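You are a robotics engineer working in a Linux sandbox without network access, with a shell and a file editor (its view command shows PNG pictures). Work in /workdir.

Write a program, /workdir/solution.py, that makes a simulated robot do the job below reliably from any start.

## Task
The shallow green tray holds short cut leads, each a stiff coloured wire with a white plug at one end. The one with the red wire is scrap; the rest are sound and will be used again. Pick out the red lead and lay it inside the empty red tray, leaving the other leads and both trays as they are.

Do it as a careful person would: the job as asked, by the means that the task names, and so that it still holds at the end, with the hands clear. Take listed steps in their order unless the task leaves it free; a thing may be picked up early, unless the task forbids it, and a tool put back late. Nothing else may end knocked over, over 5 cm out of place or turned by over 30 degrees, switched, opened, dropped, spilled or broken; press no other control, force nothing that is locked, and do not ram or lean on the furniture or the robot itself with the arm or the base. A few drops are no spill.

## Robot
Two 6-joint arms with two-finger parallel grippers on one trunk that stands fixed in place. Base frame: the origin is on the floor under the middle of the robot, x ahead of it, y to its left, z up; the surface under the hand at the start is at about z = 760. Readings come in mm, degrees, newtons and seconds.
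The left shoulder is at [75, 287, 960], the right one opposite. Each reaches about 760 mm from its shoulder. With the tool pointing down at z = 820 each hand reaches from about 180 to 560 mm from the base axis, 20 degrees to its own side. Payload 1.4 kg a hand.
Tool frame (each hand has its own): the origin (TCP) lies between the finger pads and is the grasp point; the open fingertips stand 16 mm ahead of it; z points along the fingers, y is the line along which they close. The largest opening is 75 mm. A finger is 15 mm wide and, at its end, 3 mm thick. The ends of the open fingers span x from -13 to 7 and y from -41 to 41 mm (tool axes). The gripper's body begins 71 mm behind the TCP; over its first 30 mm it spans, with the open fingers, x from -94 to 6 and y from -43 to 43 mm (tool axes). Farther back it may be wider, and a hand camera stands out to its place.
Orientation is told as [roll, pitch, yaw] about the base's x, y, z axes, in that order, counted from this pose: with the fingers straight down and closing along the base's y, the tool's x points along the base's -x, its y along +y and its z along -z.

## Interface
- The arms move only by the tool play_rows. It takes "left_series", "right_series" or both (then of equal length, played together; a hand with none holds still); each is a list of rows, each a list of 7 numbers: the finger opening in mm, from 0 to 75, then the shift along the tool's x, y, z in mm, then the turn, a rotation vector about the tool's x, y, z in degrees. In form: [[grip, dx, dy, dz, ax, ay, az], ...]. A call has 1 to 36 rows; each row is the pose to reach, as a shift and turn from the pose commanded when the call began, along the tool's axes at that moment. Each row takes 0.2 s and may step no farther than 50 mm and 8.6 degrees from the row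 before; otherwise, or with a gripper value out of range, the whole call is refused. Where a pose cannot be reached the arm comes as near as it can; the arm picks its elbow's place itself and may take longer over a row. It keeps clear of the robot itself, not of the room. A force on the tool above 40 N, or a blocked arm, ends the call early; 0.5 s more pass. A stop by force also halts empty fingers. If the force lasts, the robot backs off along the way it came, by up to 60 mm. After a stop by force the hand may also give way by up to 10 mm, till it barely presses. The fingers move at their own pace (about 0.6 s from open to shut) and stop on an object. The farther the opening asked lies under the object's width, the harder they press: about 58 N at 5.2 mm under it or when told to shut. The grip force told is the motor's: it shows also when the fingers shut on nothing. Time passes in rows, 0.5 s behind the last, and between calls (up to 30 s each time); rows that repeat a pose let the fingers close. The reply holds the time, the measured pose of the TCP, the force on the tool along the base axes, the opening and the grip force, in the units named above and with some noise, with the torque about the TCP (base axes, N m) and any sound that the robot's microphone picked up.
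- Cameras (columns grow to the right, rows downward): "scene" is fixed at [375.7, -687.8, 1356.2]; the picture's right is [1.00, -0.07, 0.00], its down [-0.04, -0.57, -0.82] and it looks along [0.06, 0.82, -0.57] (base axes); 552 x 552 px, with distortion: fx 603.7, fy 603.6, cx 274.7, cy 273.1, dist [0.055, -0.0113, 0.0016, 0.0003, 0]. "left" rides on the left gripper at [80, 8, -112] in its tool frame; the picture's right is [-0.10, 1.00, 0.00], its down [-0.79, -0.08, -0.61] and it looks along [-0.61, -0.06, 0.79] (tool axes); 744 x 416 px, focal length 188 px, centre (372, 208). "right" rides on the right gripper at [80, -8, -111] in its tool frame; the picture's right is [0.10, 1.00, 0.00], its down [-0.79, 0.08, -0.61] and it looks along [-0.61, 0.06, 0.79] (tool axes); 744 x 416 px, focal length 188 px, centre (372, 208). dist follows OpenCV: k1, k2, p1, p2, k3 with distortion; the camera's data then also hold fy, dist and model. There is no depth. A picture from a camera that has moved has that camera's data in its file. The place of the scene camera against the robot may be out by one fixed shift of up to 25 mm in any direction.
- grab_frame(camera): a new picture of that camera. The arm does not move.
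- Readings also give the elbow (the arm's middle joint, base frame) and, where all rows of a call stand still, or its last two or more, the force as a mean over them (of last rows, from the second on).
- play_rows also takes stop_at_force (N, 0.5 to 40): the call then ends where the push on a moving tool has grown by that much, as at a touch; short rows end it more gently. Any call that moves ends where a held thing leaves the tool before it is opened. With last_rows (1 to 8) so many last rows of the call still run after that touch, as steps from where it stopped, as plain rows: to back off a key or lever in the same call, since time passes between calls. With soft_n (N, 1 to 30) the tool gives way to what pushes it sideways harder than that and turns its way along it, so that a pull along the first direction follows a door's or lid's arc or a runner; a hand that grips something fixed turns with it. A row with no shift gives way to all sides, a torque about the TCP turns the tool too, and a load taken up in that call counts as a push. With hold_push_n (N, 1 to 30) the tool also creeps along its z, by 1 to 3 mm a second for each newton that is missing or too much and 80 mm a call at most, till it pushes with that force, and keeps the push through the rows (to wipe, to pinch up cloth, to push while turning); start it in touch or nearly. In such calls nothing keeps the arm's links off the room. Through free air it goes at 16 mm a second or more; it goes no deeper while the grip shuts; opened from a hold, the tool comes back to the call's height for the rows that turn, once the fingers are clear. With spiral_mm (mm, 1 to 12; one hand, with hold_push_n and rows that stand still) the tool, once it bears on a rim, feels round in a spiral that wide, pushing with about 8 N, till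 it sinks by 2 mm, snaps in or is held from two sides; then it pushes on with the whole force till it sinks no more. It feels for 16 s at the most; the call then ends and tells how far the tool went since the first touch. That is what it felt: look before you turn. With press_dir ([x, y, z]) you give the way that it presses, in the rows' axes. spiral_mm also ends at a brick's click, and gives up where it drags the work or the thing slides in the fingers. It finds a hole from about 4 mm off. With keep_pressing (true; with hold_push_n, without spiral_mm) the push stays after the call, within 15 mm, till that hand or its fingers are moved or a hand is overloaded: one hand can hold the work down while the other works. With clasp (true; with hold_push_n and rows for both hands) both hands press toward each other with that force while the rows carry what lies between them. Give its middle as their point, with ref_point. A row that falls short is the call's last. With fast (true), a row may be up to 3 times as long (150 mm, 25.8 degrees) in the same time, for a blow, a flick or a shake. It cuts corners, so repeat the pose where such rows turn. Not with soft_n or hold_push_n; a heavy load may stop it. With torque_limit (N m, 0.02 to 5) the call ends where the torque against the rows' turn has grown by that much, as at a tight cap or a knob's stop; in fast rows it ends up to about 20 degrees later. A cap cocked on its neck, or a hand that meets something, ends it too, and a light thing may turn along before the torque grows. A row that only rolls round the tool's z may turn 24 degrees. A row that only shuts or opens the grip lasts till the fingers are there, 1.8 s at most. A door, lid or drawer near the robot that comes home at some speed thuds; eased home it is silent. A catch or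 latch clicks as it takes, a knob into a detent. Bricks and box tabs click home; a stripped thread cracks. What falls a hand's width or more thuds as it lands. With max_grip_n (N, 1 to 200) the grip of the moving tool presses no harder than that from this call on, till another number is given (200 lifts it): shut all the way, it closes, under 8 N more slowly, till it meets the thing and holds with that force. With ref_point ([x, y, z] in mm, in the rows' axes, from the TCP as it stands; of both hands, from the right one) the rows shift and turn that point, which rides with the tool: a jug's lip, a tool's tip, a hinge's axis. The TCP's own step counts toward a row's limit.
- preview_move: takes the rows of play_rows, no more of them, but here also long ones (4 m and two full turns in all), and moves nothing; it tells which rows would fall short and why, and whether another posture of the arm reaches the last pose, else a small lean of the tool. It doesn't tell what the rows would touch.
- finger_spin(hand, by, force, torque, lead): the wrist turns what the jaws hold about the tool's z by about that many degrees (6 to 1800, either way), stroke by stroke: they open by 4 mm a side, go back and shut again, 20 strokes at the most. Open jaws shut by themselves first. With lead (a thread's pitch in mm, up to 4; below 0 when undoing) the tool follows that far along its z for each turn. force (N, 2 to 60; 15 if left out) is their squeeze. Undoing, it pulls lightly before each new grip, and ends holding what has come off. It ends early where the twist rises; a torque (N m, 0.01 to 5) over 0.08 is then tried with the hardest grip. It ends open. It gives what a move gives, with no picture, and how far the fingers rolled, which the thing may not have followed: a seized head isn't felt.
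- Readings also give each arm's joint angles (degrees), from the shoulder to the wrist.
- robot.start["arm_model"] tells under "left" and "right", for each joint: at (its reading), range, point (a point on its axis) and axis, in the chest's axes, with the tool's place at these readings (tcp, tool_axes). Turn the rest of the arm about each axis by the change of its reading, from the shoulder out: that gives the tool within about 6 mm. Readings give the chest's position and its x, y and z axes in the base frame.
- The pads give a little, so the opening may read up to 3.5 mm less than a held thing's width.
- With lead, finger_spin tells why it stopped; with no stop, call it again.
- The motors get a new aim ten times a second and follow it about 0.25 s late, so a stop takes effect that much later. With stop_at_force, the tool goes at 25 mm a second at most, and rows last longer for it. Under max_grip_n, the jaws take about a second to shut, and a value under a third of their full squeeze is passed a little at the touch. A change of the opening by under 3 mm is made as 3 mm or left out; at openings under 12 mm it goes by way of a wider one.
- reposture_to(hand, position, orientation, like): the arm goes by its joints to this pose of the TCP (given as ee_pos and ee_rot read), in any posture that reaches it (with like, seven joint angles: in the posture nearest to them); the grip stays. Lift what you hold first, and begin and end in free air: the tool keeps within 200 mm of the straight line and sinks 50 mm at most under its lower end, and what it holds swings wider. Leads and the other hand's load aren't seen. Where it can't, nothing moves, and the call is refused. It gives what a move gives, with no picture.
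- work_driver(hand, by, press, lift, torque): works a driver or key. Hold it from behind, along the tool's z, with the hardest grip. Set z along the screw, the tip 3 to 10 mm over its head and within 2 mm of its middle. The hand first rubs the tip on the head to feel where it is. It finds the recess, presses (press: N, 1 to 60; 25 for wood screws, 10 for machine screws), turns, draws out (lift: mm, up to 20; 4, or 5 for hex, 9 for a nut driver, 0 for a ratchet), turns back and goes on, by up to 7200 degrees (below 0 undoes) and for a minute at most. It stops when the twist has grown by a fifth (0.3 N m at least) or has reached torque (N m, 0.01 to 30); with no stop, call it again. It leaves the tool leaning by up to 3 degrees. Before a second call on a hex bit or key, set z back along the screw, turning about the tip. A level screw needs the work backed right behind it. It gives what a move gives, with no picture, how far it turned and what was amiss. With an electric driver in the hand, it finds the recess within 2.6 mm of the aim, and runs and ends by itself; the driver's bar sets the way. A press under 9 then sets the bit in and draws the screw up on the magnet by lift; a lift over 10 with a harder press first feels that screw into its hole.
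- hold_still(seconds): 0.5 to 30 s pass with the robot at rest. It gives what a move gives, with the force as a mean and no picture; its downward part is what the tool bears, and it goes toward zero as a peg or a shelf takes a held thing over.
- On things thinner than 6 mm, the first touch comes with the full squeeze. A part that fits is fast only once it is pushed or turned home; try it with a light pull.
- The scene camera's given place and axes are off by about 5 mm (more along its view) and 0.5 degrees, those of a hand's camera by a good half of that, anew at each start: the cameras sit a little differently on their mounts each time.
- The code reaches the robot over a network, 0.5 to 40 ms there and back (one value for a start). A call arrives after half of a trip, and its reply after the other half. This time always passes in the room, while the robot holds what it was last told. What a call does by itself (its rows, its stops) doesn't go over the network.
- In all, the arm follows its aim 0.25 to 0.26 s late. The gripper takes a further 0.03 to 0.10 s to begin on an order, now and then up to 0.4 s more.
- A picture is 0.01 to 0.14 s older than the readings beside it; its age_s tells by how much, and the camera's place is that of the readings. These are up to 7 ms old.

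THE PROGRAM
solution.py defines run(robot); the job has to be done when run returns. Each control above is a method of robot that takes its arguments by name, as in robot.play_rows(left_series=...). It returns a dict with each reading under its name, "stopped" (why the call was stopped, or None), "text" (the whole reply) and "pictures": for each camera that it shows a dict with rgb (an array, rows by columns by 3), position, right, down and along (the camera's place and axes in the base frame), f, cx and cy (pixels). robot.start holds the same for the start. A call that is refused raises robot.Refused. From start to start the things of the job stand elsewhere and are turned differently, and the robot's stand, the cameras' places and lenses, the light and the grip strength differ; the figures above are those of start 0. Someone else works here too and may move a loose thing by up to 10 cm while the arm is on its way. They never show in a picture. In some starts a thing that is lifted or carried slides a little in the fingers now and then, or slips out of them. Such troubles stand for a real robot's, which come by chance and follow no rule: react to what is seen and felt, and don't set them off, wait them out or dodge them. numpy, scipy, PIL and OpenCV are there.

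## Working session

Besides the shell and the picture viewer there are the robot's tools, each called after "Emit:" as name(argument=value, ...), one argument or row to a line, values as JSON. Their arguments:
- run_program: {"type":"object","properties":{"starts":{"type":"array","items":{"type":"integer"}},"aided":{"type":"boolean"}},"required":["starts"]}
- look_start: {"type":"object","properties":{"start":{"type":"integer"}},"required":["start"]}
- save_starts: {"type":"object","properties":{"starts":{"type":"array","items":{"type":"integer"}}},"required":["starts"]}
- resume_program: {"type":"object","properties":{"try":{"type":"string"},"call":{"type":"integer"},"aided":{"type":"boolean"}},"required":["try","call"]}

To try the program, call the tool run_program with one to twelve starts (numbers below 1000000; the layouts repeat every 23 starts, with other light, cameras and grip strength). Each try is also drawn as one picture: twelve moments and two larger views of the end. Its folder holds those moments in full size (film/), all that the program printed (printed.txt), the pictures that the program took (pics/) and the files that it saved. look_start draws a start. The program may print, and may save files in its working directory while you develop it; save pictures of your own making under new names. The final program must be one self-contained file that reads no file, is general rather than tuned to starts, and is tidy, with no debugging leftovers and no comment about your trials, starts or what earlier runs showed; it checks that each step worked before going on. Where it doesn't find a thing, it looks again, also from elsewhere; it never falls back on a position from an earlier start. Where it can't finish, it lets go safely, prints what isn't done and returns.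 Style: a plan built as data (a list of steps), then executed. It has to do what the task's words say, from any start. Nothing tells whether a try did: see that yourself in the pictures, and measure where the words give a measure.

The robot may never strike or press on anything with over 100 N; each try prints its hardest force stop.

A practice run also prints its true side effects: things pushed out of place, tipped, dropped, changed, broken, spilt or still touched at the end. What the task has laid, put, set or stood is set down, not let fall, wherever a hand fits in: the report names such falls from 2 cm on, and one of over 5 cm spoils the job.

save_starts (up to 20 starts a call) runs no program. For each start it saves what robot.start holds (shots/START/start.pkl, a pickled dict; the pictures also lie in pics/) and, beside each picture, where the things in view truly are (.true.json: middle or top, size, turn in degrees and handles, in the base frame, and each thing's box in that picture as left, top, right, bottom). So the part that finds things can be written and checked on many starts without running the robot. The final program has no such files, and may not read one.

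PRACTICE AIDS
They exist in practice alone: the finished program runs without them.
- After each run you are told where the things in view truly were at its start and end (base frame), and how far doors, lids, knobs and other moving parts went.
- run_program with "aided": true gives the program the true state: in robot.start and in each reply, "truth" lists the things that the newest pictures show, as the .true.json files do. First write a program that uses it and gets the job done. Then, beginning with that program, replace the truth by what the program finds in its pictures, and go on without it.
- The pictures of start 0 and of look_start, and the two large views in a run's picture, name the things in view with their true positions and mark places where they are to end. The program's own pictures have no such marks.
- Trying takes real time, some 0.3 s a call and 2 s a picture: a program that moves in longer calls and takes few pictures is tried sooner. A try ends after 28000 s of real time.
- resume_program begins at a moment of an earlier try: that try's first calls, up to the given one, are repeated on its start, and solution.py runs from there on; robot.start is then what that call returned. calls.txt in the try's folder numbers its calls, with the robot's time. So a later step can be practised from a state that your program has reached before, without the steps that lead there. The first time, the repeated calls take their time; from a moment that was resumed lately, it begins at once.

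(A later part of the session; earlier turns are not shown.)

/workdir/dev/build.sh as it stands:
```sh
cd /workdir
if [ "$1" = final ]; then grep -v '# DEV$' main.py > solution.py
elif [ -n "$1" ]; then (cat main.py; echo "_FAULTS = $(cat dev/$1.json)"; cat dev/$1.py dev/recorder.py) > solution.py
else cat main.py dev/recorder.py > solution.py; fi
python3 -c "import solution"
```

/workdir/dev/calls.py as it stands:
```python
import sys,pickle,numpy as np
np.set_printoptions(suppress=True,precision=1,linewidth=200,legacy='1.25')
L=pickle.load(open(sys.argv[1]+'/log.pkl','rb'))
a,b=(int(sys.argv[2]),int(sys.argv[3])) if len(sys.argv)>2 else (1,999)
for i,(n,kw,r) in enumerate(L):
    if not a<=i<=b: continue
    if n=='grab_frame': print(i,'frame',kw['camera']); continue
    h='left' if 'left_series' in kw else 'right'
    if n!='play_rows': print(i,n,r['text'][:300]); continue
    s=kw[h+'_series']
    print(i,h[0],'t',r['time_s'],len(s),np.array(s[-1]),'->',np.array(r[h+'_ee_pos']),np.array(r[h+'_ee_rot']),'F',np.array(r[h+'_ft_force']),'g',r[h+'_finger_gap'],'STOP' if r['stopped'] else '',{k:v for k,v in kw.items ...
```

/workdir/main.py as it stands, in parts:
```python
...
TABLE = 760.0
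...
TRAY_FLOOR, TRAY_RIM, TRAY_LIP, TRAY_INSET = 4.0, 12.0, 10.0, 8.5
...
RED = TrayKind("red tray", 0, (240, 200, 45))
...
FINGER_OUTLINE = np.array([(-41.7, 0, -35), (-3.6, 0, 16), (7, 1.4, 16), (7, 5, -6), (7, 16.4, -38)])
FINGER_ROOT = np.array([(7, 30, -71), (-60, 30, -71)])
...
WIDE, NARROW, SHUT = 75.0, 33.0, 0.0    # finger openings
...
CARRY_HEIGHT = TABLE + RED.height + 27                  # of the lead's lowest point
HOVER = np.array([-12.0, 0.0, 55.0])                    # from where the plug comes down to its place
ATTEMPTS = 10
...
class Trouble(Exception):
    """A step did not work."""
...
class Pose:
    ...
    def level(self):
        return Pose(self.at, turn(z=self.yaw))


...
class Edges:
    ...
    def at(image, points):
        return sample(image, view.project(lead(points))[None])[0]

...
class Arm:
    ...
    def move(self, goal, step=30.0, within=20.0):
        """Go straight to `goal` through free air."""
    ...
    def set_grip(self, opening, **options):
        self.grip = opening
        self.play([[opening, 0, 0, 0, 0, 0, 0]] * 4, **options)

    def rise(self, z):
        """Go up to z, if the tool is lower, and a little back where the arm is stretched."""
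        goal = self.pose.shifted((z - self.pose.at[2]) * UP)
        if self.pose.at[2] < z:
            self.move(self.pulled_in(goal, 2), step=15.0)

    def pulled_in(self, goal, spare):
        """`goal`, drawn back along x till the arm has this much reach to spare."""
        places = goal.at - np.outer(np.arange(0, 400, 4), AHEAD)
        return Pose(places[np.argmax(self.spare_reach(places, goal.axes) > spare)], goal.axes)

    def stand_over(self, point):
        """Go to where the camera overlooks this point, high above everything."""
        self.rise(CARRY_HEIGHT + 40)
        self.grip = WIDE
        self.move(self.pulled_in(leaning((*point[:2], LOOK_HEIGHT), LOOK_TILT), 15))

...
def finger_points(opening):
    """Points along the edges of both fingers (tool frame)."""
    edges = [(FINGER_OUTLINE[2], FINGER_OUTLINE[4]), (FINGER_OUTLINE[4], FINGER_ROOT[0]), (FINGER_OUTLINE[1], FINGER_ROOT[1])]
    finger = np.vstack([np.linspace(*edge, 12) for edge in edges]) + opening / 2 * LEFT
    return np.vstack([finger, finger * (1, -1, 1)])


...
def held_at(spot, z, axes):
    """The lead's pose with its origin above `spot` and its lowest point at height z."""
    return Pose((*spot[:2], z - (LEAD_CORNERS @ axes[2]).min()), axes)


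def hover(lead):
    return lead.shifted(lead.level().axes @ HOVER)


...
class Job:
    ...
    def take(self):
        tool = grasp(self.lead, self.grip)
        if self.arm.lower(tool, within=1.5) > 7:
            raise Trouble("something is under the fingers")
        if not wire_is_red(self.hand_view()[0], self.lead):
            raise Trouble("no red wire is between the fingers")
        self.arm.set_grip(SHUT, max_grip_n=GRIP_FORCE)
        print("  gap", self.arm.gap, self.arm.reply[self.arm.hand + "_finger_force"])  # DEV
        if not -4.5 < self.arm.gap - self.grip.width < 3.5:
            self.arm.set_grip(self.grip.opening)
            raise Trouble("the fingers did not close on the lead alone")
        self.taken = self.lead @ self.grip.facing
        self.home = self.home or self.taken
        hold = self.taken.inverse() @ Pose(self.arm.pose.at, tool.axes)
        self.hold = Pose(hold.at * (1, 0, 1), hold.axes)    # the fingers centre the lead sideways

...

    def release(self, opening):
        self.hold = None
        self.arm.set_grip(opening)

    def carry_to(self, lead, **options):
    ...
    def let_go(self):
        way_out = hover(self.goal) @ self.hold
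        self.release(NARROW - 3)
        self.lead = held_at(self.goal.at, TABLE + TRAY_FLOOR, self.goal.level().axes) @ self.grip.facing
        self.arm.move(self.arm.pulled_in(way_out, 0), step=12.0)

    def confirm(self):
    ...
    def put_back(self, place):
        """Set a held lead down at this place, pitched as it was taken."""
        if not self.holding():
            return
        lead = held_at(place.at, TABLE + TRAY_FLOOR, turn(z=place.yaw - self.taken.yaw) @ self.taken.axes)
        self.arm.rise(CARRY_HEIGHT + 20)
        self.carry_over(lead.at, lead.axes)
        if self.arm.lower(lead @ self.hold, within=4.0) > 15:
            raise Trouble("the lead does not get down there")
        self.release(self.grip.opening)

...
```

Emit:
run_program(
  starts=[110,111,112,113,114,116,117,118],
)

```text
start 110: the program ran to its end; ended at 49 s after 28 calls; force stops 0; side effects: none; picture: runs/019_start110/film.png
truly, at the start (base frame, mm): stiff lead middle [450.0, -102.0, 772.0], turned 0.0 degrees; red reject tray top [670.0, -102.0, 764.0], turned 90.0 degrees; stiff lead middle [455.0, -15.0, 772.0], turned 0.0 degrees; stiff lead middle [445.0, -38.0, 772.0], turned 0.0 degrees; crimped lead middle [450.0, -62.0, 772.0], turned 0.0 degrees; crimped lead middle [450.0, -142.0, 772.0], turned 0.0 degrees; stiff lead middle [450.0, -189.0, 772.0], turned 0.0 degrees; gearbox casting middle [456.0, 172.0, 809.0], turned 87.0 degrees; stiff lead middle [458.0, -166.0, 772.0], turned 0.0 degrees; crimped lead tray middle [450.0, -102.0, 770.0], turned 0.0 degrees; gearbox casting middle [457.0, 257.0, 809.0], turned 93.0 degrees; gearbox casting middle [546.0, 169.0, 809.0], turned 84.0 degrees; gearbox casting middle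 [544.0, 256.0, 809.0], turned 85.0 degrees; gearbox casting middle [455.0, 341.0, 809.0], turned 86.0 degrees; tray middle [500.0, 298.0, 782.0], turned 90.0 degrees; gearbox casting middle [546.0, 340.0, 809.0], turned 90.0 degrees
truly, at the end (base frame, mm): stiff lead middle [687.0, -136.0, 772.0], turned 27.0 degrees; red reject tray top [670.0, -102.0, 764.0], turned 90.0 degrees; gearbox casting middle [455.0, 341.0, 809.0], turned 86.0 degrees; gearbox casting middle [457.0, 257.0, 809.0], turned 93.0 degrees; gearbox casting middle [457.0, 426.0, 809.0], turned 85.0 degrees; gearbox casting middle [456.0, 172.0, 809.0], turned 87.0 degrees; stiff lead middle [450.0, -189.0, 772.0], turned 0.0 degrees; tray middle [500.0, 298.0, 782.0], turned 90.0 degrees; stiff lead middle [458.0, -166.0, 772.0], turned 0.0 degrees; gearbox casting middle [546.0, 340.0, 809.0], turned 90.0 degrees; crimped lead middle [450.0, -142.0, 772.0], turned 0.0 degrees; gearbox casting middle [544.0, 256.0, 809.0], turned 85.0 degrees; gearbox casting middle [545.0, 425.0, 809.0], turned 95.0 degrees; gearbox casting middle [546.0, 169.0, 809.0], turned 84.0 degrees; crimped lead tray middle [450.0, -102.0, 770.0], turned 0.0 degrees; crimped lead middle [450.0, -62.0, 772.0], turned 0.0 degrees
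  ! fault slide@aim [8, -3, 12]
Done: the red lead lies in the red tray.

start 111: the program ran to its end; ended at 53 s after 33 calls; force stops 0; side effects: none; picture: runs/019_start111/film.png
truly, at the start (base frame, mm): stiff lead middle [450.0, -23.0, 772.0], turned 0.0 degrees; red reject tray top [683.0, -54.0, 764.0], turned 0.0 degrees; stiff lead middle [450.0, -110.0, 772.0], turned 0.0 degrees; stiff lead middle [455.0, 64.0, 772.0], turned 0.0 degrees; stiff lead middle [445.0, 41.0, 772.0], turned 0.0 degrees; stiff lead middle [458.0, -87.0, 772.0], turned 0.0 degrees; crimped lead middle [450.0, -63.0, 772.0], turned 0.0 degrees; crimped lead middle [450.0, 17.0, 772.0], turned 0.0 degrees; gearbox casting middle [456.0, 251.0, 809.0], turned 87.0 degrees; crimped lead tray middle [450.0, -23.0, 770.0], turned 0.0 degrees; gearbox casting middle [457.0, 336.0, 809.0], turned 93.0 degrees; gearbox casting middle [546.0, 248.0, 809.0], turned 84.0 degrees; gearbox casting middle [544.0, 335.0, 809.0], turned 85.0 degrees; gearbox casting middle [455.0, 420.0, 809.0], turned 86.0 degrees; tray middle [500.0, 377.0, 782.0], turned 90.0 degrees; gearbox casting middle [546.0, 419.0, 809.0], turned 90.0 degrees
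truly, at the end (base frame, mm): stiff lead middle [678.0, -60.0, 772.0], turned 8.0 degrees; red reject tray top [673.0, -59.0, 764.0], turned -2.0 degrees; gearbox casting middle [457.0, 336.0, 809.0], turned 93.0 degrees; gearbox casting middle [455.0, 420.0, 809.0], turned 86.0 degrees; gearbox casting middle [456.0, 251.0, 809.0], turned 87.0 degrees; gearbox casting middle [457.0, 505.0, 809.0], turned 85.0 degrees; tray middle [500.0, 377.0, 782.0], turned 90.0 degrees; gearbox casting middle [544.0, 335.0, 809.0], turned 85.0 degrees; gearbox casting middle [546.0, 419.0, 809.0], turned 90.0 degrees; gearbox casting middle [546.0, 248.0, 809.0], turned 84.0 degrees; stiff lead middle [450.0, -110.0, 772.0], turned 0.0 degrees; gearbox casting middle [545.0, 504.0, 809.0], turned 95.0 degrees; stiff lead middle [458.0, -87.0, 772.0], turned 0.0 degrees; crimped lead middle [450.0, -63.0, 772.0], turned 0.0 degrees; stiff lead middle [455.0, 64.0, 772.0], turned 0.0 degrees; stiff lead middle [445.0, 41.0, 772.0], turned 0.0 degrees
  ! fault slide@aim [-8, -4, 8]
Done: the red lead lies in the red tray.

start 112: the program ran to its end; ended at 80 s after 46 calls; force stops 0; side effects: none; picture: runs/019_start112/film.png
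truly, at the start (base frame, mm): stiff lead middle [400.0, -16.0, 772.0], turned 0.0 degrees; red reject tray top [648.0, -59.0, 764.0], turned -97.0 degrees; stiff lead middle [405.0, 71.0, 772.0], turned 0.0 degrees; stiff lead middle [395.0, 48.0, 772.0], turned 0.0 degrees; crimped lead middle [400.0, 24.0, 772.0], turned 0.0 degrees; crimped lead tray middle [400.0, -16.0, 770.0], turned 0.0 degrees; crimped lead middle [400.0, -56.0, 772.0], turned 0.0 degrees; gearbox casting middle [406.0, 258.0, 809.0], turned 87.0 degrees; stiff lead middle [400.0, -103.0, 772.0], turned 0.0 degrees; stiff lead middle [408.0, -80.0, 772.0], turned 0.0 degrees; gearbox casting middle [496.0, 255.0, 809.0], turned 84.0 degrees; gearbox casting middle [407.0, 343.0, 809.0], turned 93.0 degrees; gearbox casting middle [494.0, 342.0, 809.0], turned 85.0 degrees; tray middle [450.0, 384.0, 782.0], turned 90.0 degrees; gearbox casting middle [405.0, 427.0, 809.0], turned 86.0 degrees; red reject tray middle [648.0, -59.0, 782.0], turned -97.0 degrees
truly, at the end (base frame, mm): stiff lead middle [670.0, -60.0, 771.0], turned 46.0 degrees; red reject tray top [648.0, -59.0, 764.0], turned -97.0 degrees; gearbox casting middle [407.0, 343.0, 809.0], turned 93.0 degrees; gearbox casting middle [405.0, 427.0, 809.0], turned 86.0 degrees; gearbox casting middle [406.0, 258.0, 809.0], turned 87.0 degrees; tray middle [450.0, 384.0, 782.0], turned 90.0 degrees; gearbox casting middle [407.0, 512.0, 809.0], turned 85.0 degrees; gearbox casting middle [494.0, 342.0, 809.0], turned 85.0 degrees; gearbox casting middle [496.0, 426.0, 809.0], turned 90.0 degrees; gearbox casting middle [496.0, 255.0, 809.0], turned 84.0 degrees; gearbox casting middle [495.0, 511.0, 809.0], turned 95.0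 degrees; stiff lead middle [403.0, -103.0, 772.0], turned 0.0 degrees; stiff lead middle [411.0, -80.0, 772.0], turned 0.0 degrees; stiff lead middle [408.0, 71.0, 772.0], turned 0.0 degrees; crimped lead middle [405.0, -55.0, 772.0], turned 6.0 degrees; stiff lead middle [398.0, 48.0, 772.0], turned 0.0 degrees
  ! fault drop [1, 0.7]
Could not lift the lead out: dropped on purpose.
Done: the red lead lies in the red tray.

start 113: the program ran to its end; ended at 99 s after 59 calls; force stops 0; side effects: none; picture: runs/019_start113/film.png
truly, at the start (base frame, mm): stiff lead middle [400.0, -31.0, 772.0], turned 0.0 degrees; red reject tray top [667.0, -25.0, 764.0], turned 95.0 degrees; stiff lead middle [400.0, -118.0, 772.0], turned 0.0 degrees; stiff lead middle [408.0, -95.0, 772.0], turned 0.0 degrees; crimped lead middle [400.0, -71.0, 772.0], turned 0.0 degrees; stiff lead middle [405.0, 56.0, 772.0], turned 0.0 degrees; stiff lead middle [395.0, 33.0, 772.0], turned 0.0 degrees; gearbox casting middle [406.0, 243.0, 809.0], turned 87.0 degrees; crimped lead middle [400.0, 9.0, 772.0], turned 0.0 degrees; crimped lead tray middle [400.0, -31.0, 770.0], turned 0.0 degrees; gearbox casting middle [496.0, 240.0, 809.0], turned 84.0 degrees; gearbox casting middle [407.0, 328.0, 809.0], turned 93.0 degrees; gearbox casting middle [494.0, 327.0, 809.0], turned 85.0 degrees; tray middle [450.0, 369.0, 782.0], turned 90.0 degrees; gearbox casting middle [405.0, 412.0, 809.0], turned 86.0 degrees; gearbox casting middle [496.0, 411.0, 809.0], turned 90.0 degrees
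truly, at the end (base frame, mm): stiff lead middle [679.0, -66.0, 771.0], turned -31.0 degrees; red reject tray top [663.0, -28.0, 764.0], turned 93.0 degrees; gearbox casting middle [407.0, 328.0, 809.0], turned 93.0 degrees; gearbox casting middle [405.0, 412.0, 809.0], turned 86.0 degrees; gearbox casting middle [406.0, 243.0, 809.0], turned 87.0 degrees; gearbox casting middle [407.0, 497.0, 809.0], turned 85.0 degrees; tray middle [450.0, 369.0, 782.0], turned 90.0 degrees; gearbox casting middle [494.0, 327.0, 809.0], turned 85.0 degrees; gearbox casting middle [496.0, 411.0, 809.0], turned 90.0 degrees; gearbox casting middle [496.0, 240.0, 809.0], turned 84.0 degrees; stiff lead middle [395.0, -118.0, 772.0], turned 0.0 degrees; gearbox casting middle [495.0, 496.0, 809.0], turned 95.0 degrees; stiff lead middle [403.0, -95.0, 772.0], turned 0.0 degrees; crimped lead middle [396.0, -71.0, 772.0], turned 0.0 degrees; stiff lead middle [401.0, 56.0, 772.0], turned 0.0 degrees; stiff lead middle [391.0, 33.0, 772.0], turned 0.0 degrees
  ! fault drop [2, 0.6]
Could not carry it over the red tray: dropped on purpose.
Done: the red lead lies in the red tray.

start 114: the program ran to its end; ended at 51 s after 26 calls; force stops 0; side effects: none; picture: runs/019_start114/film.png
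truly, at the start (base frame, mm): stiff lead middle [400.0, -4.0, 772.0], turned 0.0 degrees; red reject tray top [654.0, -43.0, 764.0], turned -74.0 degrees; stiff lead middle [400.0, -91.0, 772.0], turned 0.0 degrees; stiff lead middle [408.0, -68.0, 772.0], turned 0.0 degrees; crimped lead middle [400.0, -44.0, 772.0], turned 0.0 degrees; stiff lead middle [405.0, 83.0, 772.0], turned 0.0 degrees; stiff lead middle [395.0, 60.0, 772.0], turned 0.0 degrees; gearbox casting middle [406.0, 270.0, 809.0], turned 87.0 degrees; crimped lead middle [400.0, 36.0, 772.0], turned 0.0 degrees; crimped lead tray middle [400.0, -4.0, 770.0], turned 0.0 degrees; gearbox casting middle [496.0, 267.0, 809.0], turned 84.0 degrees; gearbox casting middle [407.0, 355.0, 809.0], turned 93.0 degrees; gearbox casting middle [494.0, 354.0, 809.0], turned 85.0 degrees; tray middle [450.0, 396.0, 782.0], turned 90.0 degrees; gearbox casting middle [405.0, 439.0, 809.0], turned 86.0 degrees; gearbox casting middle [496.0, 438.0, 809.0], turned 90.0 degrees
truly, at the end (base frame, mm): stiff lead middle [651.0, -16.0, 771.0], turned -1.0 degrees; red reject tray top [654.0, -43.0, 764.0], turned -74.0 degrees; gearbox casting middle [407.0, 355.0, 809.0], turned 93.0 degrees; gearbox casting middle [406.0, 270.0, 809.0], turned 87.0 degrees; gearbox casting middle [405.0, 439.0, 809.0], turned 86.0 degrees; tray middle [450.0, 396.0, 782.0], turned 90.0 degrees; gearbox casting middle [494.0, 354.0, 809.0], turned 85.0 degrees; gearbox casting middle [407.0, 524.0, 809.0], turned 85.0 degrees; gearbox casting middle [496.0, 267.0, 809.0], turned 84.0 degrees; gearbox casting middle [496.0, 438.0, 809.0], turned 90.0 degrees; gearbox casting middle [495.0, 523.0, 809.0], turned 95.0 degrees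; stiff lead middle [400.0, -91.0, 772.0], turned 0.0 degrees; stiff lead middle [405.0, 83.0, 772.0], turned 0.0 degrees; stiff lead middle [395.0, 60.0, 772.0], turned 0.0 degrees; stiff lead middle [408.0, -68.0, 772.0], turned 0.0 degrees; crimped lead middle [400.0, -44.0, 772.0], turned 0.0 degrees
  ! fault drop [2, 0.85]
Could not carry it over the red tray: dropped on purpose.
Done: the red lead lies in the red tray.

start 116: the program ran to its end; ended at 52 s after 32 calls; force stops 0; side effects: none; picture: runs/019_start116/film.png
truly, at the start (base frame, mm): stiff lead middle [364.0, 50.0, 772.0], turned 0.0 degrees; red reject tray top [673.0, 66.0, 764.0], turned 48.0 degrees; stiff lead middle [369.0, 137.0, 772.0], turned 0.0 degrees; stiff lead middle [359.0, 114.0, 772.0], turned 0.0 degrees; gearbox casting middle [370.0, 324.0, 809.0], turned 87.0 degrees; crimped lead middle [364.0, 90.0, 772.0], turned 0.0 degrees; gearbox casting middle [460.0, 321.0, 809.0], turned 84.0 degrees; stiff lead middle [364.0, -37.0, 772.0], turned 0.0 degrees; crimped lead tray middle [364.0, 50.0, 770.0], turned 0.0 degrees; stiff lead middle [372.0, -14.0, 772.0], turned 0.0 degrees; crimped lead middle [364.0, 10.0, 772.0], turned 0.0 degrees; gearbox casting middle [371.0, 409.0, 809.0], turned 93.0 degrees; gearbox casting middle [458.0, 408.0, 809.0], turned 85.0 degrees; tray middle [414.0, 450.0, 782.0], turned 90.0 degrees; gearbox casting middle [369.0, 493.0, 809.0], turned 86.0 degrees; gearbox casting middle [460.0, 492.0, 809.0], turned 90.0 degrees
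truly, at the end (base frame, mm): stiff lead middle [646.0, 27.0, 771.0], turned -3.0 degrees; red reject tray top [673.0, 66.0, 764.0], turned 48.0 degrees; gearbox casting middle [370.0, 324.0, 809.0], turned 87.0 degrees; gearbox casting middle [371.0, 409.0, 809.0], turned 93.0 degrees; gearbox casting middle [369.0, 493.0, 809.0], turned 86.0 degrees; gearbox casting middle [460.0, 321.0, 809.0], turned 84.0 degrees; gearbox casting middle [458.0, 408.0, 809.0], turned 85.0 degrees; tray middle [414.0, 450.0, 782.0], turned 90.0 degrees; stiff lead middle [369.0, 137.0, 772.0], turned 0.0 degrees; gearbox casting middle [460.0, 492.0, 809.0], turned 90.0 degrees; stiff lead middle [359.0, 114.0, 772.0], turned 0.0 degrees; gearbox casting middle [371.0, 578.0, 809.0], turned 85.0 degrees; crimped lead middle [364.0, 90.0, 772.0], turned 0.0 degrees; gearbox casting middle [459.0, 577.0, 809.0], turned 95.0 degrees; stiff lead middle [364.0, -37.0, 772.0], turned 0.0 degrees; crimped lead tray middle [364.0, 50.0, 770.0], turned 0.0 degrees
  ! fault drop [3, 0.5]
Could not carry it over the red tray: dropped on purpose.
Done: the red lead lies in the red tray.

start 117: the program ran to its end; ended at 78 s after 54 calls; force stops 0; side effects: none; picture: runs/019_start117/film.png
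truly, at the start (base frame, mm): stiff lead middle [368.0, 0.0, 772.0], turned 0.0 degrees; red reject tray top [642.0, -21.0, 764.0], turned -5.0 degrees; gearbox casting middle [374.0, 274.0, 809.0], turned 87.0 degrees; gearbox casting middle [464.0, 271.0, 809.0], turned 84.0 degrees; stiff lead middle [373.0, 87.0, 772.0], turned 0.0 degrees; stiff lead middle [368.0, -87.0, 772.0], turned 0.0 degrees; stiff lead middle [363.0, 64.0, 772.0], turned 0.0 degrees; stiff lead middle [376.0, -64.0, 772.0], turned 0.0 degrees; crimped lead middle [368.0, 40.0, 772.0], turned 0.0 degrees; gearbox casting middle [375.0, 359.0, 809.0], turned 93.0 degrees; crimped lead middle [368.0, -40.0, 772.0], turned 0.0 degrees; gearbox casting middle [462.0, 358.0, 809.0], turned 85.0 degrees; crimped lead tray middle [368.0, 0.0, 770.0], turned 0.0 degrees; tray middle [418.0, 400.0, 782.0], turned 90.0 degrees; gearbox casting middle [373.0, 443.0, 809.0], turned 86.0 degrees; gearbox casting middle [464.0, 442.0, 809.0], turned 90.0 degrees
truly, at the end (base frame, mm): stiff lead middle [647.0, -45.0, 772.0], turned -15.0 degrees; red reject tray top [642.0, -21.0, 764.0], turned -5.0 degrees; gearbox casting middle [375.0, 359.0, 809.0], turned 93.0 degrees; gearbox casting middle [374.0, 274.0, 809.0], turned 87.0 degrees; gearbox casting middle [373.0, 443.0, 809.0], turned 86.0 degrees; gearbox casting middle [462.0, 358.0, 809.0], turned 85.0 degrees; tray middle [418.0, 400.0, 782.0], turned 90.0 degrees; gearbox casting middle [464.0, 271.0, 809.0], turned 84.0 degrees; gearbox casting middle [375.0, 528.0, 809.0], turned 85.0 degrees; gearbox casting middle [464.0, 442.0, 809.0], turned 90.0 degrees; gearbox casting middle [463.0, 527.0, 809.0], turned 95.0 degrees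; stiff lead middle [376.0, 94.0, 772.0], turned 0.0 degrees; stiff lead middle [366.0, 76.0, 772.0], turned 0.0 degrees; stiff lead middle [370.0, -83.0, 772.0], turned 0.0 degrees; crimped lead middle [371.0, 58.0, 772.0], turned 1.0 degrees; stiff lead middle [378.0, -60.0, 772.0], turned 0.0 degrees
  ! fault lead@take [0, 40]
Could not take the lead: something is under the fingers.
  ! fault red@set_down [0, 0]
Done: the red lead lies in the red tray.

start 118: the program ran to its end; ended at 68 s after 38 calls; force stops 0; side effects: none; picture: runs/019_start118/film.png
truly, at the start (base frame, mm): stiff lead middle [450.0, -161.0, 772.0], turned 0.0 degrees; red reject tray top [677.0, -186.0, 764.0], turned -89.0 degrees; stiff lead middle [450.0, -248.0, 772.0], turned 0.0 degrees; stiff lead middle [458.0, -225.0, 772.0], turned 0.0 degrees; crimped lead middle [450.0, -201.0, 772.0], turned 0.0 degrees; gearbox casting middle [456.0, 113.0, 809.0], turned 87.0 degrees; stiff lead middle [455.0, -74.0, 772.0], turned 0.0 degrees; stiff lead middle [445.0, -97.0, 772.0], turned 0.0 degrees; crimped lead middle [450.0, -121.0, 772.0], turned 0.0 degrees; crimped lead tray middle [450.0, -161.0, 770.0], turned 0.0 degrees; gearbox casting middle [457.0, 198.0, 809.0], turned 93.0 degrees; gearbox casting middle [546.0, 110.0, 809.0], turned 84.0 degrees; gearbox casting middle [455.0, 282.0, 809.0], turned 86.0 degrees; gearbox casting middle [544.0, 197.0, 809.0], turned 85.0 degrees; tray middle [500.0, 239.0, 782.0], turned 90.0 degrees; gearbox casting middle [546.0, 281.0, 809.0], turned 90.0 degrees
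truly, at the end (base frame, mm): stiff lead middle [683.0, -250.0, 772.0], turned 0.0 degrees; red reject tray top [677.0, -186.0, 764.0], turned -89.0 degrees; gearbox casting middle [457.0, 367.0, 809.0], turned 85.0 degrees; gearbox casting middle [455.0, 282.0, 809.0], turned 86.0 degrees; stiff lead middle [450.0, -248.0, 772.0], turned 0.0 degrees; stiff lead middle [458.0, -225.0, 772.0], turned 0.0 degrees; gearbox casting middle [457.0, 198.0, 809.0], turned 93.0 degrees; crimped lead middle [450.0, -201.0, 772.0], turned 0.0 degrees; tray middle [500.0, 239.0, 782.0], turned 90.0 degrees; gearbox casting middle [545.0, 366.0, 809.0], turned 95.0 degrees; gearbox casting middle [546.0, 281.0, 809.0], turned 90.0 degrees; crimped lead tray middle [450.0, -161.0, 770.0], turned 0.0 degrees; gearbox casting middle [456.0, 113.0, 809.0], turned 87.0 degrees; crimped lead middle [450.0, -121.0, 772.0], turned 0.0 degrees; stiff lead middle [445.0, -97.0, 772.0], turned 0.0 degrees; gearbox casting middle [544.0, 197.0, 809.0], turned 85.0 degrees
  ! fault lead@line_up [60, -70]
Could not line the fingers up with the lead: the red lead is not where it was seen.
  ! fault red@aim [50, -85]
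Done: the red lead lies in the red tray.
```

```bash
cd /workdir && for s in 111 118; do sed -n '/-- lift/,$p' runs/019_start$s/trace.txt | cut -c1-170; done; python3 dev/calls.py runs/019_start111 16 33 | cut -c1-190
```

```text
-- lift the lead out 23.4
-- carry it over the red tray 25.8
  placing (-5.2, array([629., -72., 772.]), array([0., 0., 0.]))
-- aim it at its place 30.3
  ! fault slide@aim [-8, -4, 8]
  hand red tray (array([685., -50.]), 180, array([-6.9, -0. ,  2.6]), 0.52)
  placing (-10.6, array([637., -62., 774.]), array([ 8., -4., 10.]))
  hand red tray (array([685., -49.]), 0, array([-6.7,  0. ,  2.4]), 0.49)
-- set it down 32.1
  lower [ 5.6  0.6 13.9] [-8.5, -1.9, 1.4]
  lower [7.4 2.1 9.6] [-1.5, 0.2, 1.6]
  lower [7.7 3.6 7.8] [1.4, 1.6, 4.6]
  lower [7.4 2.9 5.8] [-9.8, -3.7, 3.6]
-- let go 39.8
-- see that it lies in the red tray 44.3
  hand red tray (array([675., -54.]), -2, array([-2.8, -0.4,  2.8]), 0.49)
  lead quality 0.47
  lie [(0, 0, 0.43)]
  lead [622.7 -63.4 772. ] 10.6
-- put the lead back in its own place 47.1
-- put the lead back where it lay 47.1
-- get the hand clear 47.1
Done: the red lead lies in the red tray.
-- lift the lead out 41.9
-- carry it over the red tray 44.4
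  placing (-16.3, array([ 634., -252.,  772.]), array([0., 0., 0.]))
-- aim it at its place 49.4
  ! fault red@aim [50, -85]
  hand red tray (array([ 680., -187.]), 91, array([ 5.4,  1.1, -2.4]), 0.56)
  placing (-16.3, array([ 633., -252.,  772.]), array([0., 0., 0.]))
  hand red tray (array([ 680., -187.]), 91, array([ 6. ,  1. , -2.3]), 0.57)
-- set it down 50.9
  lower [ 0.9  0.8 14.7] [-1.4, 0.8, 1.0]
  lower [0.  0.3 1.9] [-3.9, -0.2, 1.9]
-- let go 56.1
-- see that it lies in the red tray 59.4
  hand red tray (array([ 676., -186.]), 92, array([ 1.3,  0.9, -3. ]), 0.64)
  lead quality 0.41
  lie [(0, 0, 0.37)]
  lead [ 628.7 -249.3  772. ] 0.9
-- put the lead back in its own place 62.3
-- put the lead back where it lay 62.3
-- get the hand clear 62.3
Done: the red lead lies in the red tray.
16 r t 25.8 2 [  0.  -12.1   5.2  -6.1  -0.7  -1.    0.8] -> [400.3 -14.3 857.9] [  1.4 -40.8  -1.4] F [ 2.2  4.  -1.8] g 17.2  
17 r t 28.7 12 [   0.  -169.9    0.9  138.9    0.     0.    -0.3] -> [619.5 -14.5 876.8] [  2.5 -41.5  -2.2] F [-11.4  -5.8  -1.7] g 17.2  
18 r t 30.3 5 [  0.   11.4 -57.6  15.    0.4   0.8  -1.1] -> [619.3 -74.3 844.3] [  0.3 -39.7  -0.4] F [ 6.3  3.2 -1.2] g 17.2  
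19 frame right
20 r t 32.1 4 [  0.   -1.7   8.6   1.8 -13.1   2.8  -1.4] -> [619.8 -63.  843.3] [ 11.7 -36.9   2.4] F [-7.3 -1.8 -1. ] g 17.2  
21 frame right
22 r t 35.8 13 [  0.   21.5 -12.   53.8   0.   -0.1   0.4] -> [638.9 -62.6 799.6] [ 12.5 -37.8   1.5] F [-8.5 -1.9  1.4] g 17.2  {'stop_at_force': 25.0}
23 r t 37.1 4 [ 0.  12.6 -2.2  7.8  0.3  0.9 -0.1] -> [640.7 -61.1 795.3] [ 12.7 -38.5   1.3] F [-1.5  0.2  1.6] g 17.2  {'stop_at_force': 25.0}
24 r t 38.4 4 [ 0.  11.6 -2.6  2.9  0.4  1.7 -0.1] -> [641.  -59.6 793.5] [ 12.9 -38.8   1.3] F [1.4 1.6 4.6] g 17.2  {'stop_at_force': 25.0}
25 r t 39.8 4 [ 0.  10.9 -3.7  0.8  0.5  1.9 -0. ] -> [640.7 -60.3 791.5] [ 12.9 -38.7   1.3] F [-9.8 -3.7  3.6] g 17.0  {'stop_at_force': 25.0}
26 r t 41.3 4 [30.  0.  0.  0.  0.  0.  0.] -> [636.3 -62.4 788.7] [ 12.4 -37.5   1.6] F [0.  0.1 3.4] g 30.0  
27 r t 43.0 6 [ 30.  -19.4   9.6 -52.8   0.2   0.6  -0.1] -> [609.2 -71.3 812.5] [ 10.4 -32.9   2.9] F [ 6.   2.2 -0.6] g 30.0  
28 r t 44.3 4 [ 30.  -26.6   9.5 -19.1  -1.   -4.1   0.1] -> [615.6 -67.6 837.5] [ 11.3 -35.4   2.5] F [ 4.4  1.6 -1.8] g 30.0  
29 r t 45.6 4 [ 30.  -22.4   6.9 -33.9   0.    0.    0. ] -> [614.  -67.6 878.4] [ 11.5 -35.9   2.4] F [-0.2 -0.1 -1.8] g 30.0  
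30 r t 47.1 5 [ 75.   57.6  29.5 -91.9  12.6  15.2   3.7] -> [513.3 -59.2 926.7] [  0.5 -20.9  -0.1] F [6.8 2.5 0.4] g 74.8  
31 frame right
32 r t 51.7 10 [  75.   144.6 -280.5 -148.7    0.1    0.1    0. ] -> [ 324.4 -336.6 1018.9] [  0.3 -21.6  -0.6] F [ 2.   0.5 -0.3] g 74.8  
33 r t 53.2 5 [ 75.   50.2  -3.9 -21.2  -0.2  18.8  -0.5] -> [ 266.1 -337.2 1019.1] [ 0.7 -2.8 -0.1] F [-2.1  1.8 -2.1] g 74.8  
```

```bash
cd /workdir && python3 - <<'EOF'
s=open('main.py').read()
def rep(a,b,n=1):
    global s
    assert s.count(a)==n,(s.count(a),a)
    s=s.replace(a,b)
rep('''        way_out = hover(self.goal) @ self.hold
        self.release(NARROW - 3)
        self.lead = held_at(self.goal.at, TABLE + TRAY_FLOOR, self.goal.level().axes) @ self.grip.facing
        self.arm.move(self.arm.pulled_in(way_out, 0), step=12.0)
''','''        self.release()
        if self.arm.gap < self.grip.width + 5:
            raise Trouble("the fingers did not open")
        self.lead = held_at(self.goal.at, TABLE + TRAY_FLOOR, self.goal.level().axes) @ self.grip.facing
        self.arm.rise(CARRY_HEIGHT + 10)
''')
rep('''    def release(self, opening):
        self.hold = None
        self.arm.set_grip(opening)
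''','''    def release(self):
        self.hold = None
        self.arm.set_grip(self.grip.opening - 3)
''')
rep("self.release(self.grip.opening)","self.release()",2)
rep('''            self.arm.set_grip(self.grip.opening)
            raise Trouble("the fingers did not close on the lead alone")''','''            raise Trouble("the fingers did not close on the lead alone")''')
open('main.py','w').write(s)
EOF
sh dev/build.sh final; awk 'length>120{print FILENAME": "FNR": "length}' solution.py; python3 -m pyflakes solution.py 2>&1 | head; python3 - <<'EOF'
import ast,re
src=open('/workdir/solution.py').read(); t=ast.parse(src)
names=set()
for n in ast.walk(t):
    if isinstance(n,(ast.FunctionDef,ast.ClassDef)): names.add(n.name)
    if isinstance(n,ast.Name) and isinstance(n.ctx,ast.Store): names.add(n.id)
    if isinstance(n,ast.Attribute) and isinstance(n.ctx,ast.Store): names.add(n.attr)
print([n for n in names if len(re.findall(r'\b'+re.escape(n)+r'\b',src))<2])
EOF
sed -n '/^# -* the job/,$p' solution.py
```

```text
solution.py: 605: 126
solution.py: 762: 121
python3.13: No module named pyflakes
['run', '__matmul__', '__call__']
# ---------------------------------------------------------------- the job

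class Job:
    """What is known so far, and the steps of the plan."""

    def __init__(self, robot):
        self.robot = robot
        self.arms = [Arm(robot, hand) for hand in ("left", "right")]
        self.arm = None
        self.too_short = None   # the arm that last failed to reach
        self.trays = {}
        self.lead = None        # where the lead was last seen
        self.grip = None
        self.tried = Counter()  # how often each grip was tried on the lead as it lies
        self.home = None        # from where the lead was first taken
        self.taken = None       # from where it was last taken
        self.hold = None        # the tool's pose against the held lead
        self.goal = None        # where the held lead is to be laid
        self.done = False

    # Looking

    def scene_view(self):
        """A scene picture, corrected by the trays that it shows."""
        view = View(self.robot.grab_frame(camera="scene")["pictures"]["scene"])
        error, doubt = np.zeros(3), (12, 0.3, 0.3)
        for kind in (RED, GREEN, BLUE):
            seen = find_tray(view, kind, view.pose.at, error, doubt)
            if seen:
                self.trays[kind], error, doubt = seen.tray, seen.error, (0.1, 0.01, 0.01)
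        return view.moved(levelling(error, view.pose.at))

    def hand_view(self, *kinds):
        """A hand picture, levelled against the first of these trays that it shows, and that tray's kind."""
        arm = self.arm
        view = arm.look()
        for kind in kinds:
            seen = find_tray(view, kind, arm.reading.at, arm.error, (6, 3, 3), self.trays.get(kind))
            if seen:
                # A small shift is the cameras' disagreement, which the other trays share.
                shift = seen.tray.at - self.trays.get(kind, seen.tray).at
                if np.linalg.norm(shift) < 45:
                    self.trays = {other: tray.shifted(shift) for other, tray in self.trays.items()}
                self.trays[kind], arm.error = seen.tray, seen.error
                break
        else:
            kind = None
        return view.moved(levelling(arm.error, arm.reading.at)), kind

    def lookouts(self):
        """Views of the bench, from one place after another."""
        yield self.scene_view()
        for arm in self.arms:
            arm.park()
        yield self.scene_view()
        for self.arm in self.arms:
            for x, kinds in ((300, (GREEN, RED)), (500, (RED, GREEN))):
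                self.arm.stand_over((x, 80 * self.arm.side))
                yield self.hand_view(*kinds)[0]
            self.arm.park()

    def locate_lead(self):
        """Find the lead anew with the hand camera; returns how far it is from where it was thought."""
        in_red = depth_inside(RED, self.trays[RED], near_end(self.lead)) > -60
        view, _ = self.hand_view(*((RED, GREEN) if in_red else (GREEN, RED)))
        lead = find_lead(view, self.trays, self.lead)
        if lead is None:
            raise Trouble("the hand camera does not see the red lead")
        before, self.lead = self.lead, true_lie(view, self.trays, lead)
        return np.linalg.norm(self.lead.at - before.at)

    def out_of_reach(self, what):
        self.too_short = self.arm
        return Trouble(f"{what} is out of the {self.arm.hand} arm's reach")

    # The steps

    def survey(self):
        self.lead = None
        for view in self.lookouts():
            self.lead = find_lead(view, self.trays) or self.lead
            if self.lead and RED in self.trays:
                return
        raise Trouble("the red lead or the red tray is not to be seen")

    def make_room(self):
        idle, self.arm = sorted(self.arms, key=lambda arm: (arm is not self.too_short, arm.side * self.trays[RED].at[1]))
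        idle.park()

    def inspect(self):
        for _ in range(3):
            self.arm.stand_over(near_end(self.lead))
            if self.locate_lead() < 50:
                self.done = lies_in(RED, self.trays[RED], self.lead)
                return
        raise Trouble("the red lead is not where it was seen")

    def plan_grasp(self):
        grips = GRIPS
        if self.home and np.linalg.norm((self.lead @ BACKWARD).at - self.home.at) < 30:
            grips = sorted(GRIPS, key=lambda grip: -grip.tip[0])        # backward in its lane: the tip is nearest
        for self.grip in grip_options(self.arm, self.trays, self.lead, grips, self.tried):
            self.tried[self.grip.tip] += 1
            tool = grasp(self.lead, self.grip)
            if self.arm.can_reach(tool.shifted(30 * UP), tool, tool.shifted(-10 * AHEAD - 5 * UP)):
                return
        raise self.out_of_reach("the lead")

    def line_up(self):
        def above(height):
            return self.arm.pulled_in(grasp(self.lead, self.grip).shifted(height * UP), 0)

        self.arm.grip = self.grip.opening
        height = 60
        for _ in range(8):
            self.arm.move(above(height), step=15.0)
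            if self.locate_lead() > 35:
                self.tried.clear()
                raise Trouble("the red lead is not where it was seen")
            along, across, _ = (self.arm.pose.at - grasp(self.lead, self.grip).at) @ self.lead.level().axes
            if height < 60 and abs(along) < 6 and abs(across) < 2.5:
                return
            height = 26 if np.hypot(*(self.arm.pose.at - above(height).at)[:2]) < 18 else 60
        raise self.out_of_reach("the place above the lead")

    def take(self):
        tool = grasp(self.lead, self.grip)
        if self.arm.lower(tool, within=1.5) > 7:
            raise Trouble("something is under the fingers")
        if not wire_is_red(self.hand_view()[0], self.lead):
            raise Trouble("no red wire is between the fingers")
        self.arm.set_grip(SHUT, max_grip_n=GRIP_FORCE)
        if not -4.5 < self.arm.gap - self.grip.width < 3.5:
            raise Trouble("the fingers did not close on the lead alone")
        self.taken = self.lead @ self.grip.facing
        self.home = self.home or self.taken
        hold = self.taken.inverse() @ Pose(self.arm.pose.at, tool.axes)
        self.hold = Pose(hold.at * (1, 0, 1), hold.axes)    # the fingers centre the lead sideways

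    def holding(self):
        return self.hold is not None and self.arm.gap > 1.5

    def check_grip(self):
        if not self.holding():
            raise Trouble("the lead has slipped out of the fingers")

    def release(self):
        self.hold = None
        self.arm.set_grip(self.grip.opening - 3)

    def carry_to(self, lead, **options):
        self.arm.move(self.arm.pulled_in(lead @ self.hold, 0), **options)
        self.check_grip()

    def carry_over(self, spot, axes, **options):
        self.carry_to(held_at(spot, CARRY_HEIGHT, axes), step=20.0, **options)

    def lift(self):
        self.carry_over(self.taken.at, self.taken.axes, within=7.0)
        self.tried.clear()

    def choose_goal(self):
        placing = best_placing(self.arm, self.trays, self.hold)
        self.goal = placing and placing.lead

    def carry(self):
        self.choose_goal()
        if self.goal is None and self.hold.at[0] > BALANCE:
            raise Trouble("the lead has to be taken again, by its nearer end")
        lookout = hover(self.goal or Pose(self.trays[RED].at - 55 * AHEAD, turn(z=-self.taken.yaw) @ self.taken.axes))
        # Straight ahead first, so as not to pass over the sound leads.
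        self.carry_over((lookout.at[0], self.taken.at[1]), self.taken.axes)
        self.carry_over(lookout.at, lookout.axes)

    def aim(self):
        """Plan the place anew while the tray turns out to be elsewhere; follow small shifts without replanning."""
        for small in (0, 6, 12, 18, 24):
            before = self.trays[RED]
            if not self.hand_view(RED)[1]:
                raise Trouble("the hand camera does not see the red tray")
            shift = self.trays[RED].at - before.at
            if np.linalg.norm(shift) < small:
                self.goal = self.goal.shifted(shift)
                if np.hypot(*(self.arm.pose.at - (hover(self.goal) @ self.hold).at)[:2]) < 8:
                    return
            else:
                self.choose_goal()
                if self.goal is None:
                    raise self.out_of_reach("the red tray")
            self.carry_to(hover(self.goal), step=15.0)
        raise Trouble("the lead would not line up over the red tray")

    def set_down(self):
        left = self.arm.lower((self.goal @ self.hold).shifted(-3 * UP), within=6.0)
        self.check_grip()
        if left > 15:
            raise Trouble("the lead does not get down to the tray's floor")

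    def let_go(self):
        self.release()
        if self.arm.gap < self.grip.width + 5:
            raise Trouble("the fingers did not open")
        self.lead = held_at(self.goal.at, TABLE + TRAY_FLOOR, self.goal.level().axes) @ self.grip.facing
        self.arm.rise(CARRY_HEIGHT + 10)

    def confirm(self):
        self.inspect()
        if not self.done:
            raise Trouble("the lead does not lie wholly inside the red tray")

    def put_back(self, place):
        """Set a held lead down at this place, pitched as it was taken."""
        if not self.holding():
            return
        lead = held_at(place.at, TABLE + TRAY_FLOOR, turn(z=place.yaw - self.taken.yaw) @ self.taken.axes)
        self.arm.rise(CARRY_HEIGHT + 20)
        self.carry_over(lead.at, lead.axes)
        if self.arm.lower(lead @ self.hold, within=4.0) > 15:
            raise Trouble("the lead does not get down there")
        self.release()

    def back_off(self):
        if self.arm is None:
            return
        if self.arm.grip == SHUT:
            self.release()
        self.arm.park()


PLAN = [
    ("find the red lead and the red tray", Job.survey),
    ("choose an arm and move the other aside", Job.make_room),
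    ("look at the lead from above", Job.inspect),
    ("plan the grasp", Job.plan_grasp),
    ("line the fingers up with the lead", Job.line_up),
    ("take the lead", Job.take),
    ("lift the lead out", Job.lift),
    ("carry it over the red tray", Job.carry),
    ("aim it at its place", Job.aim),
    ("set it down", Job.set_down),
    ("let go", Job.let_go),
    ("see that it lies in the red tray", Job.confirm),
]


# After each attempt; every one of these is tried, whatever became of the one before.
TIDY_UP = [
    ("put the lead back in its own place", lambda job: job.put_back(job.home)),
    ("put the lead back where it lay", lambda job: job.put_back(job.taken)),
    ("get the hand clear", Job.back_off),
]


def perform(job, name, step):
    """Do one step; returns whether it worked."""
    try:
        step(job)
    except (Trouble, job.robot.Refused) as trouble:
        print(f"Could not {name}: {trouble}.")
        return False
    return True


def run(robot):
    job = Job(robot)
    for _ in range(ATTEMPTS):
        for name, step in PLAN:
            if not perform(job, name, step) or job.done:
                break
        for name, step in TIDY_UP:
            perform(job, name, step)
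        if job.done:
            print("Done: the red lead lies in the red tray.")
            return
    print("Not done: the red lead is not in the red tray.")
```

```bash
cd /workdir && python3 - <<'EOF'
s=open('main.py').read()
def rep(a,b,n=1):
    global s
    assert s.count(a)==n,(s.count(a),a)
    s=s.replace(a,b)
rep('''    edges = [(FINGER_OUTLINE[2], FINGER_OUTLINE[4]), (FINGER_OUTLINE[4], FINGER_ROOT[0]), (FINGER_OUTLINE[1], FINGER_ROOT[1])]
''','''    edges = zip(FINGER_OUTLINE[[2, 4, 1]], [FINGER_OUTLINE[4], *FINGER_ROOT])
''')
rep('''        idle, self.arm = sorted(self.arms, key=lambda arm: (arm is not self.too_short, arm.side * self.trays[RED].at[1]))
''','''        aside = self.trays[RED].at[1]
        idle, self.arm = sorted(self.arms, key=lambda arm: (arm is not self.too_short, arm.side * aside))
''')
rep('''HOVER = np.array''','''CLEAR_HEIGHT = CARRY_HEIGHT + 40                        # of the tool, before it moves sideways
HOVER = np.array''')
rep("self.rise(CARRY_HEIGHT + 40)","self.rise(CLEAR_HEIGHT)")
rep("self.arm.rise(CARRY_HEIGHT + 10)","self.arm.rise(CLEAR_HEIGHT)")
rep("self.arm.rise(CARRY_HEIGHT + 20)","self.arm.rise(CLEAR_HEIGHT)")
open('main.py','w').write(s)
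EOF
python3 - <<'EOF'
import sys; sys.path[:0]=['/workdir','/workdir/dev']
import numpy as np, main, main_v5
print(np.abs(main.finger_points(33)-main_v5.finger_points(33)).max())
EOF
cp main.py dev/main_v6.py; sh dev/build.sh final; awk 'length>120{print FILENAME": "FNR": "length}' solution.py; grep -c "" solution.py; grep -n -E "DEV|print\(|open\(|pickle|truth" solution.py; md5sum solution.py
```

```text
0.0
952
936:        print(f"Could not {name}: {trouble}.")
950:            print("Done: the red lead lies in the red tray.")
952:    print("Not done: the red lead is not in the red tray.")
4995f8c637dde8f27e34078b001068ce  solution.py
```

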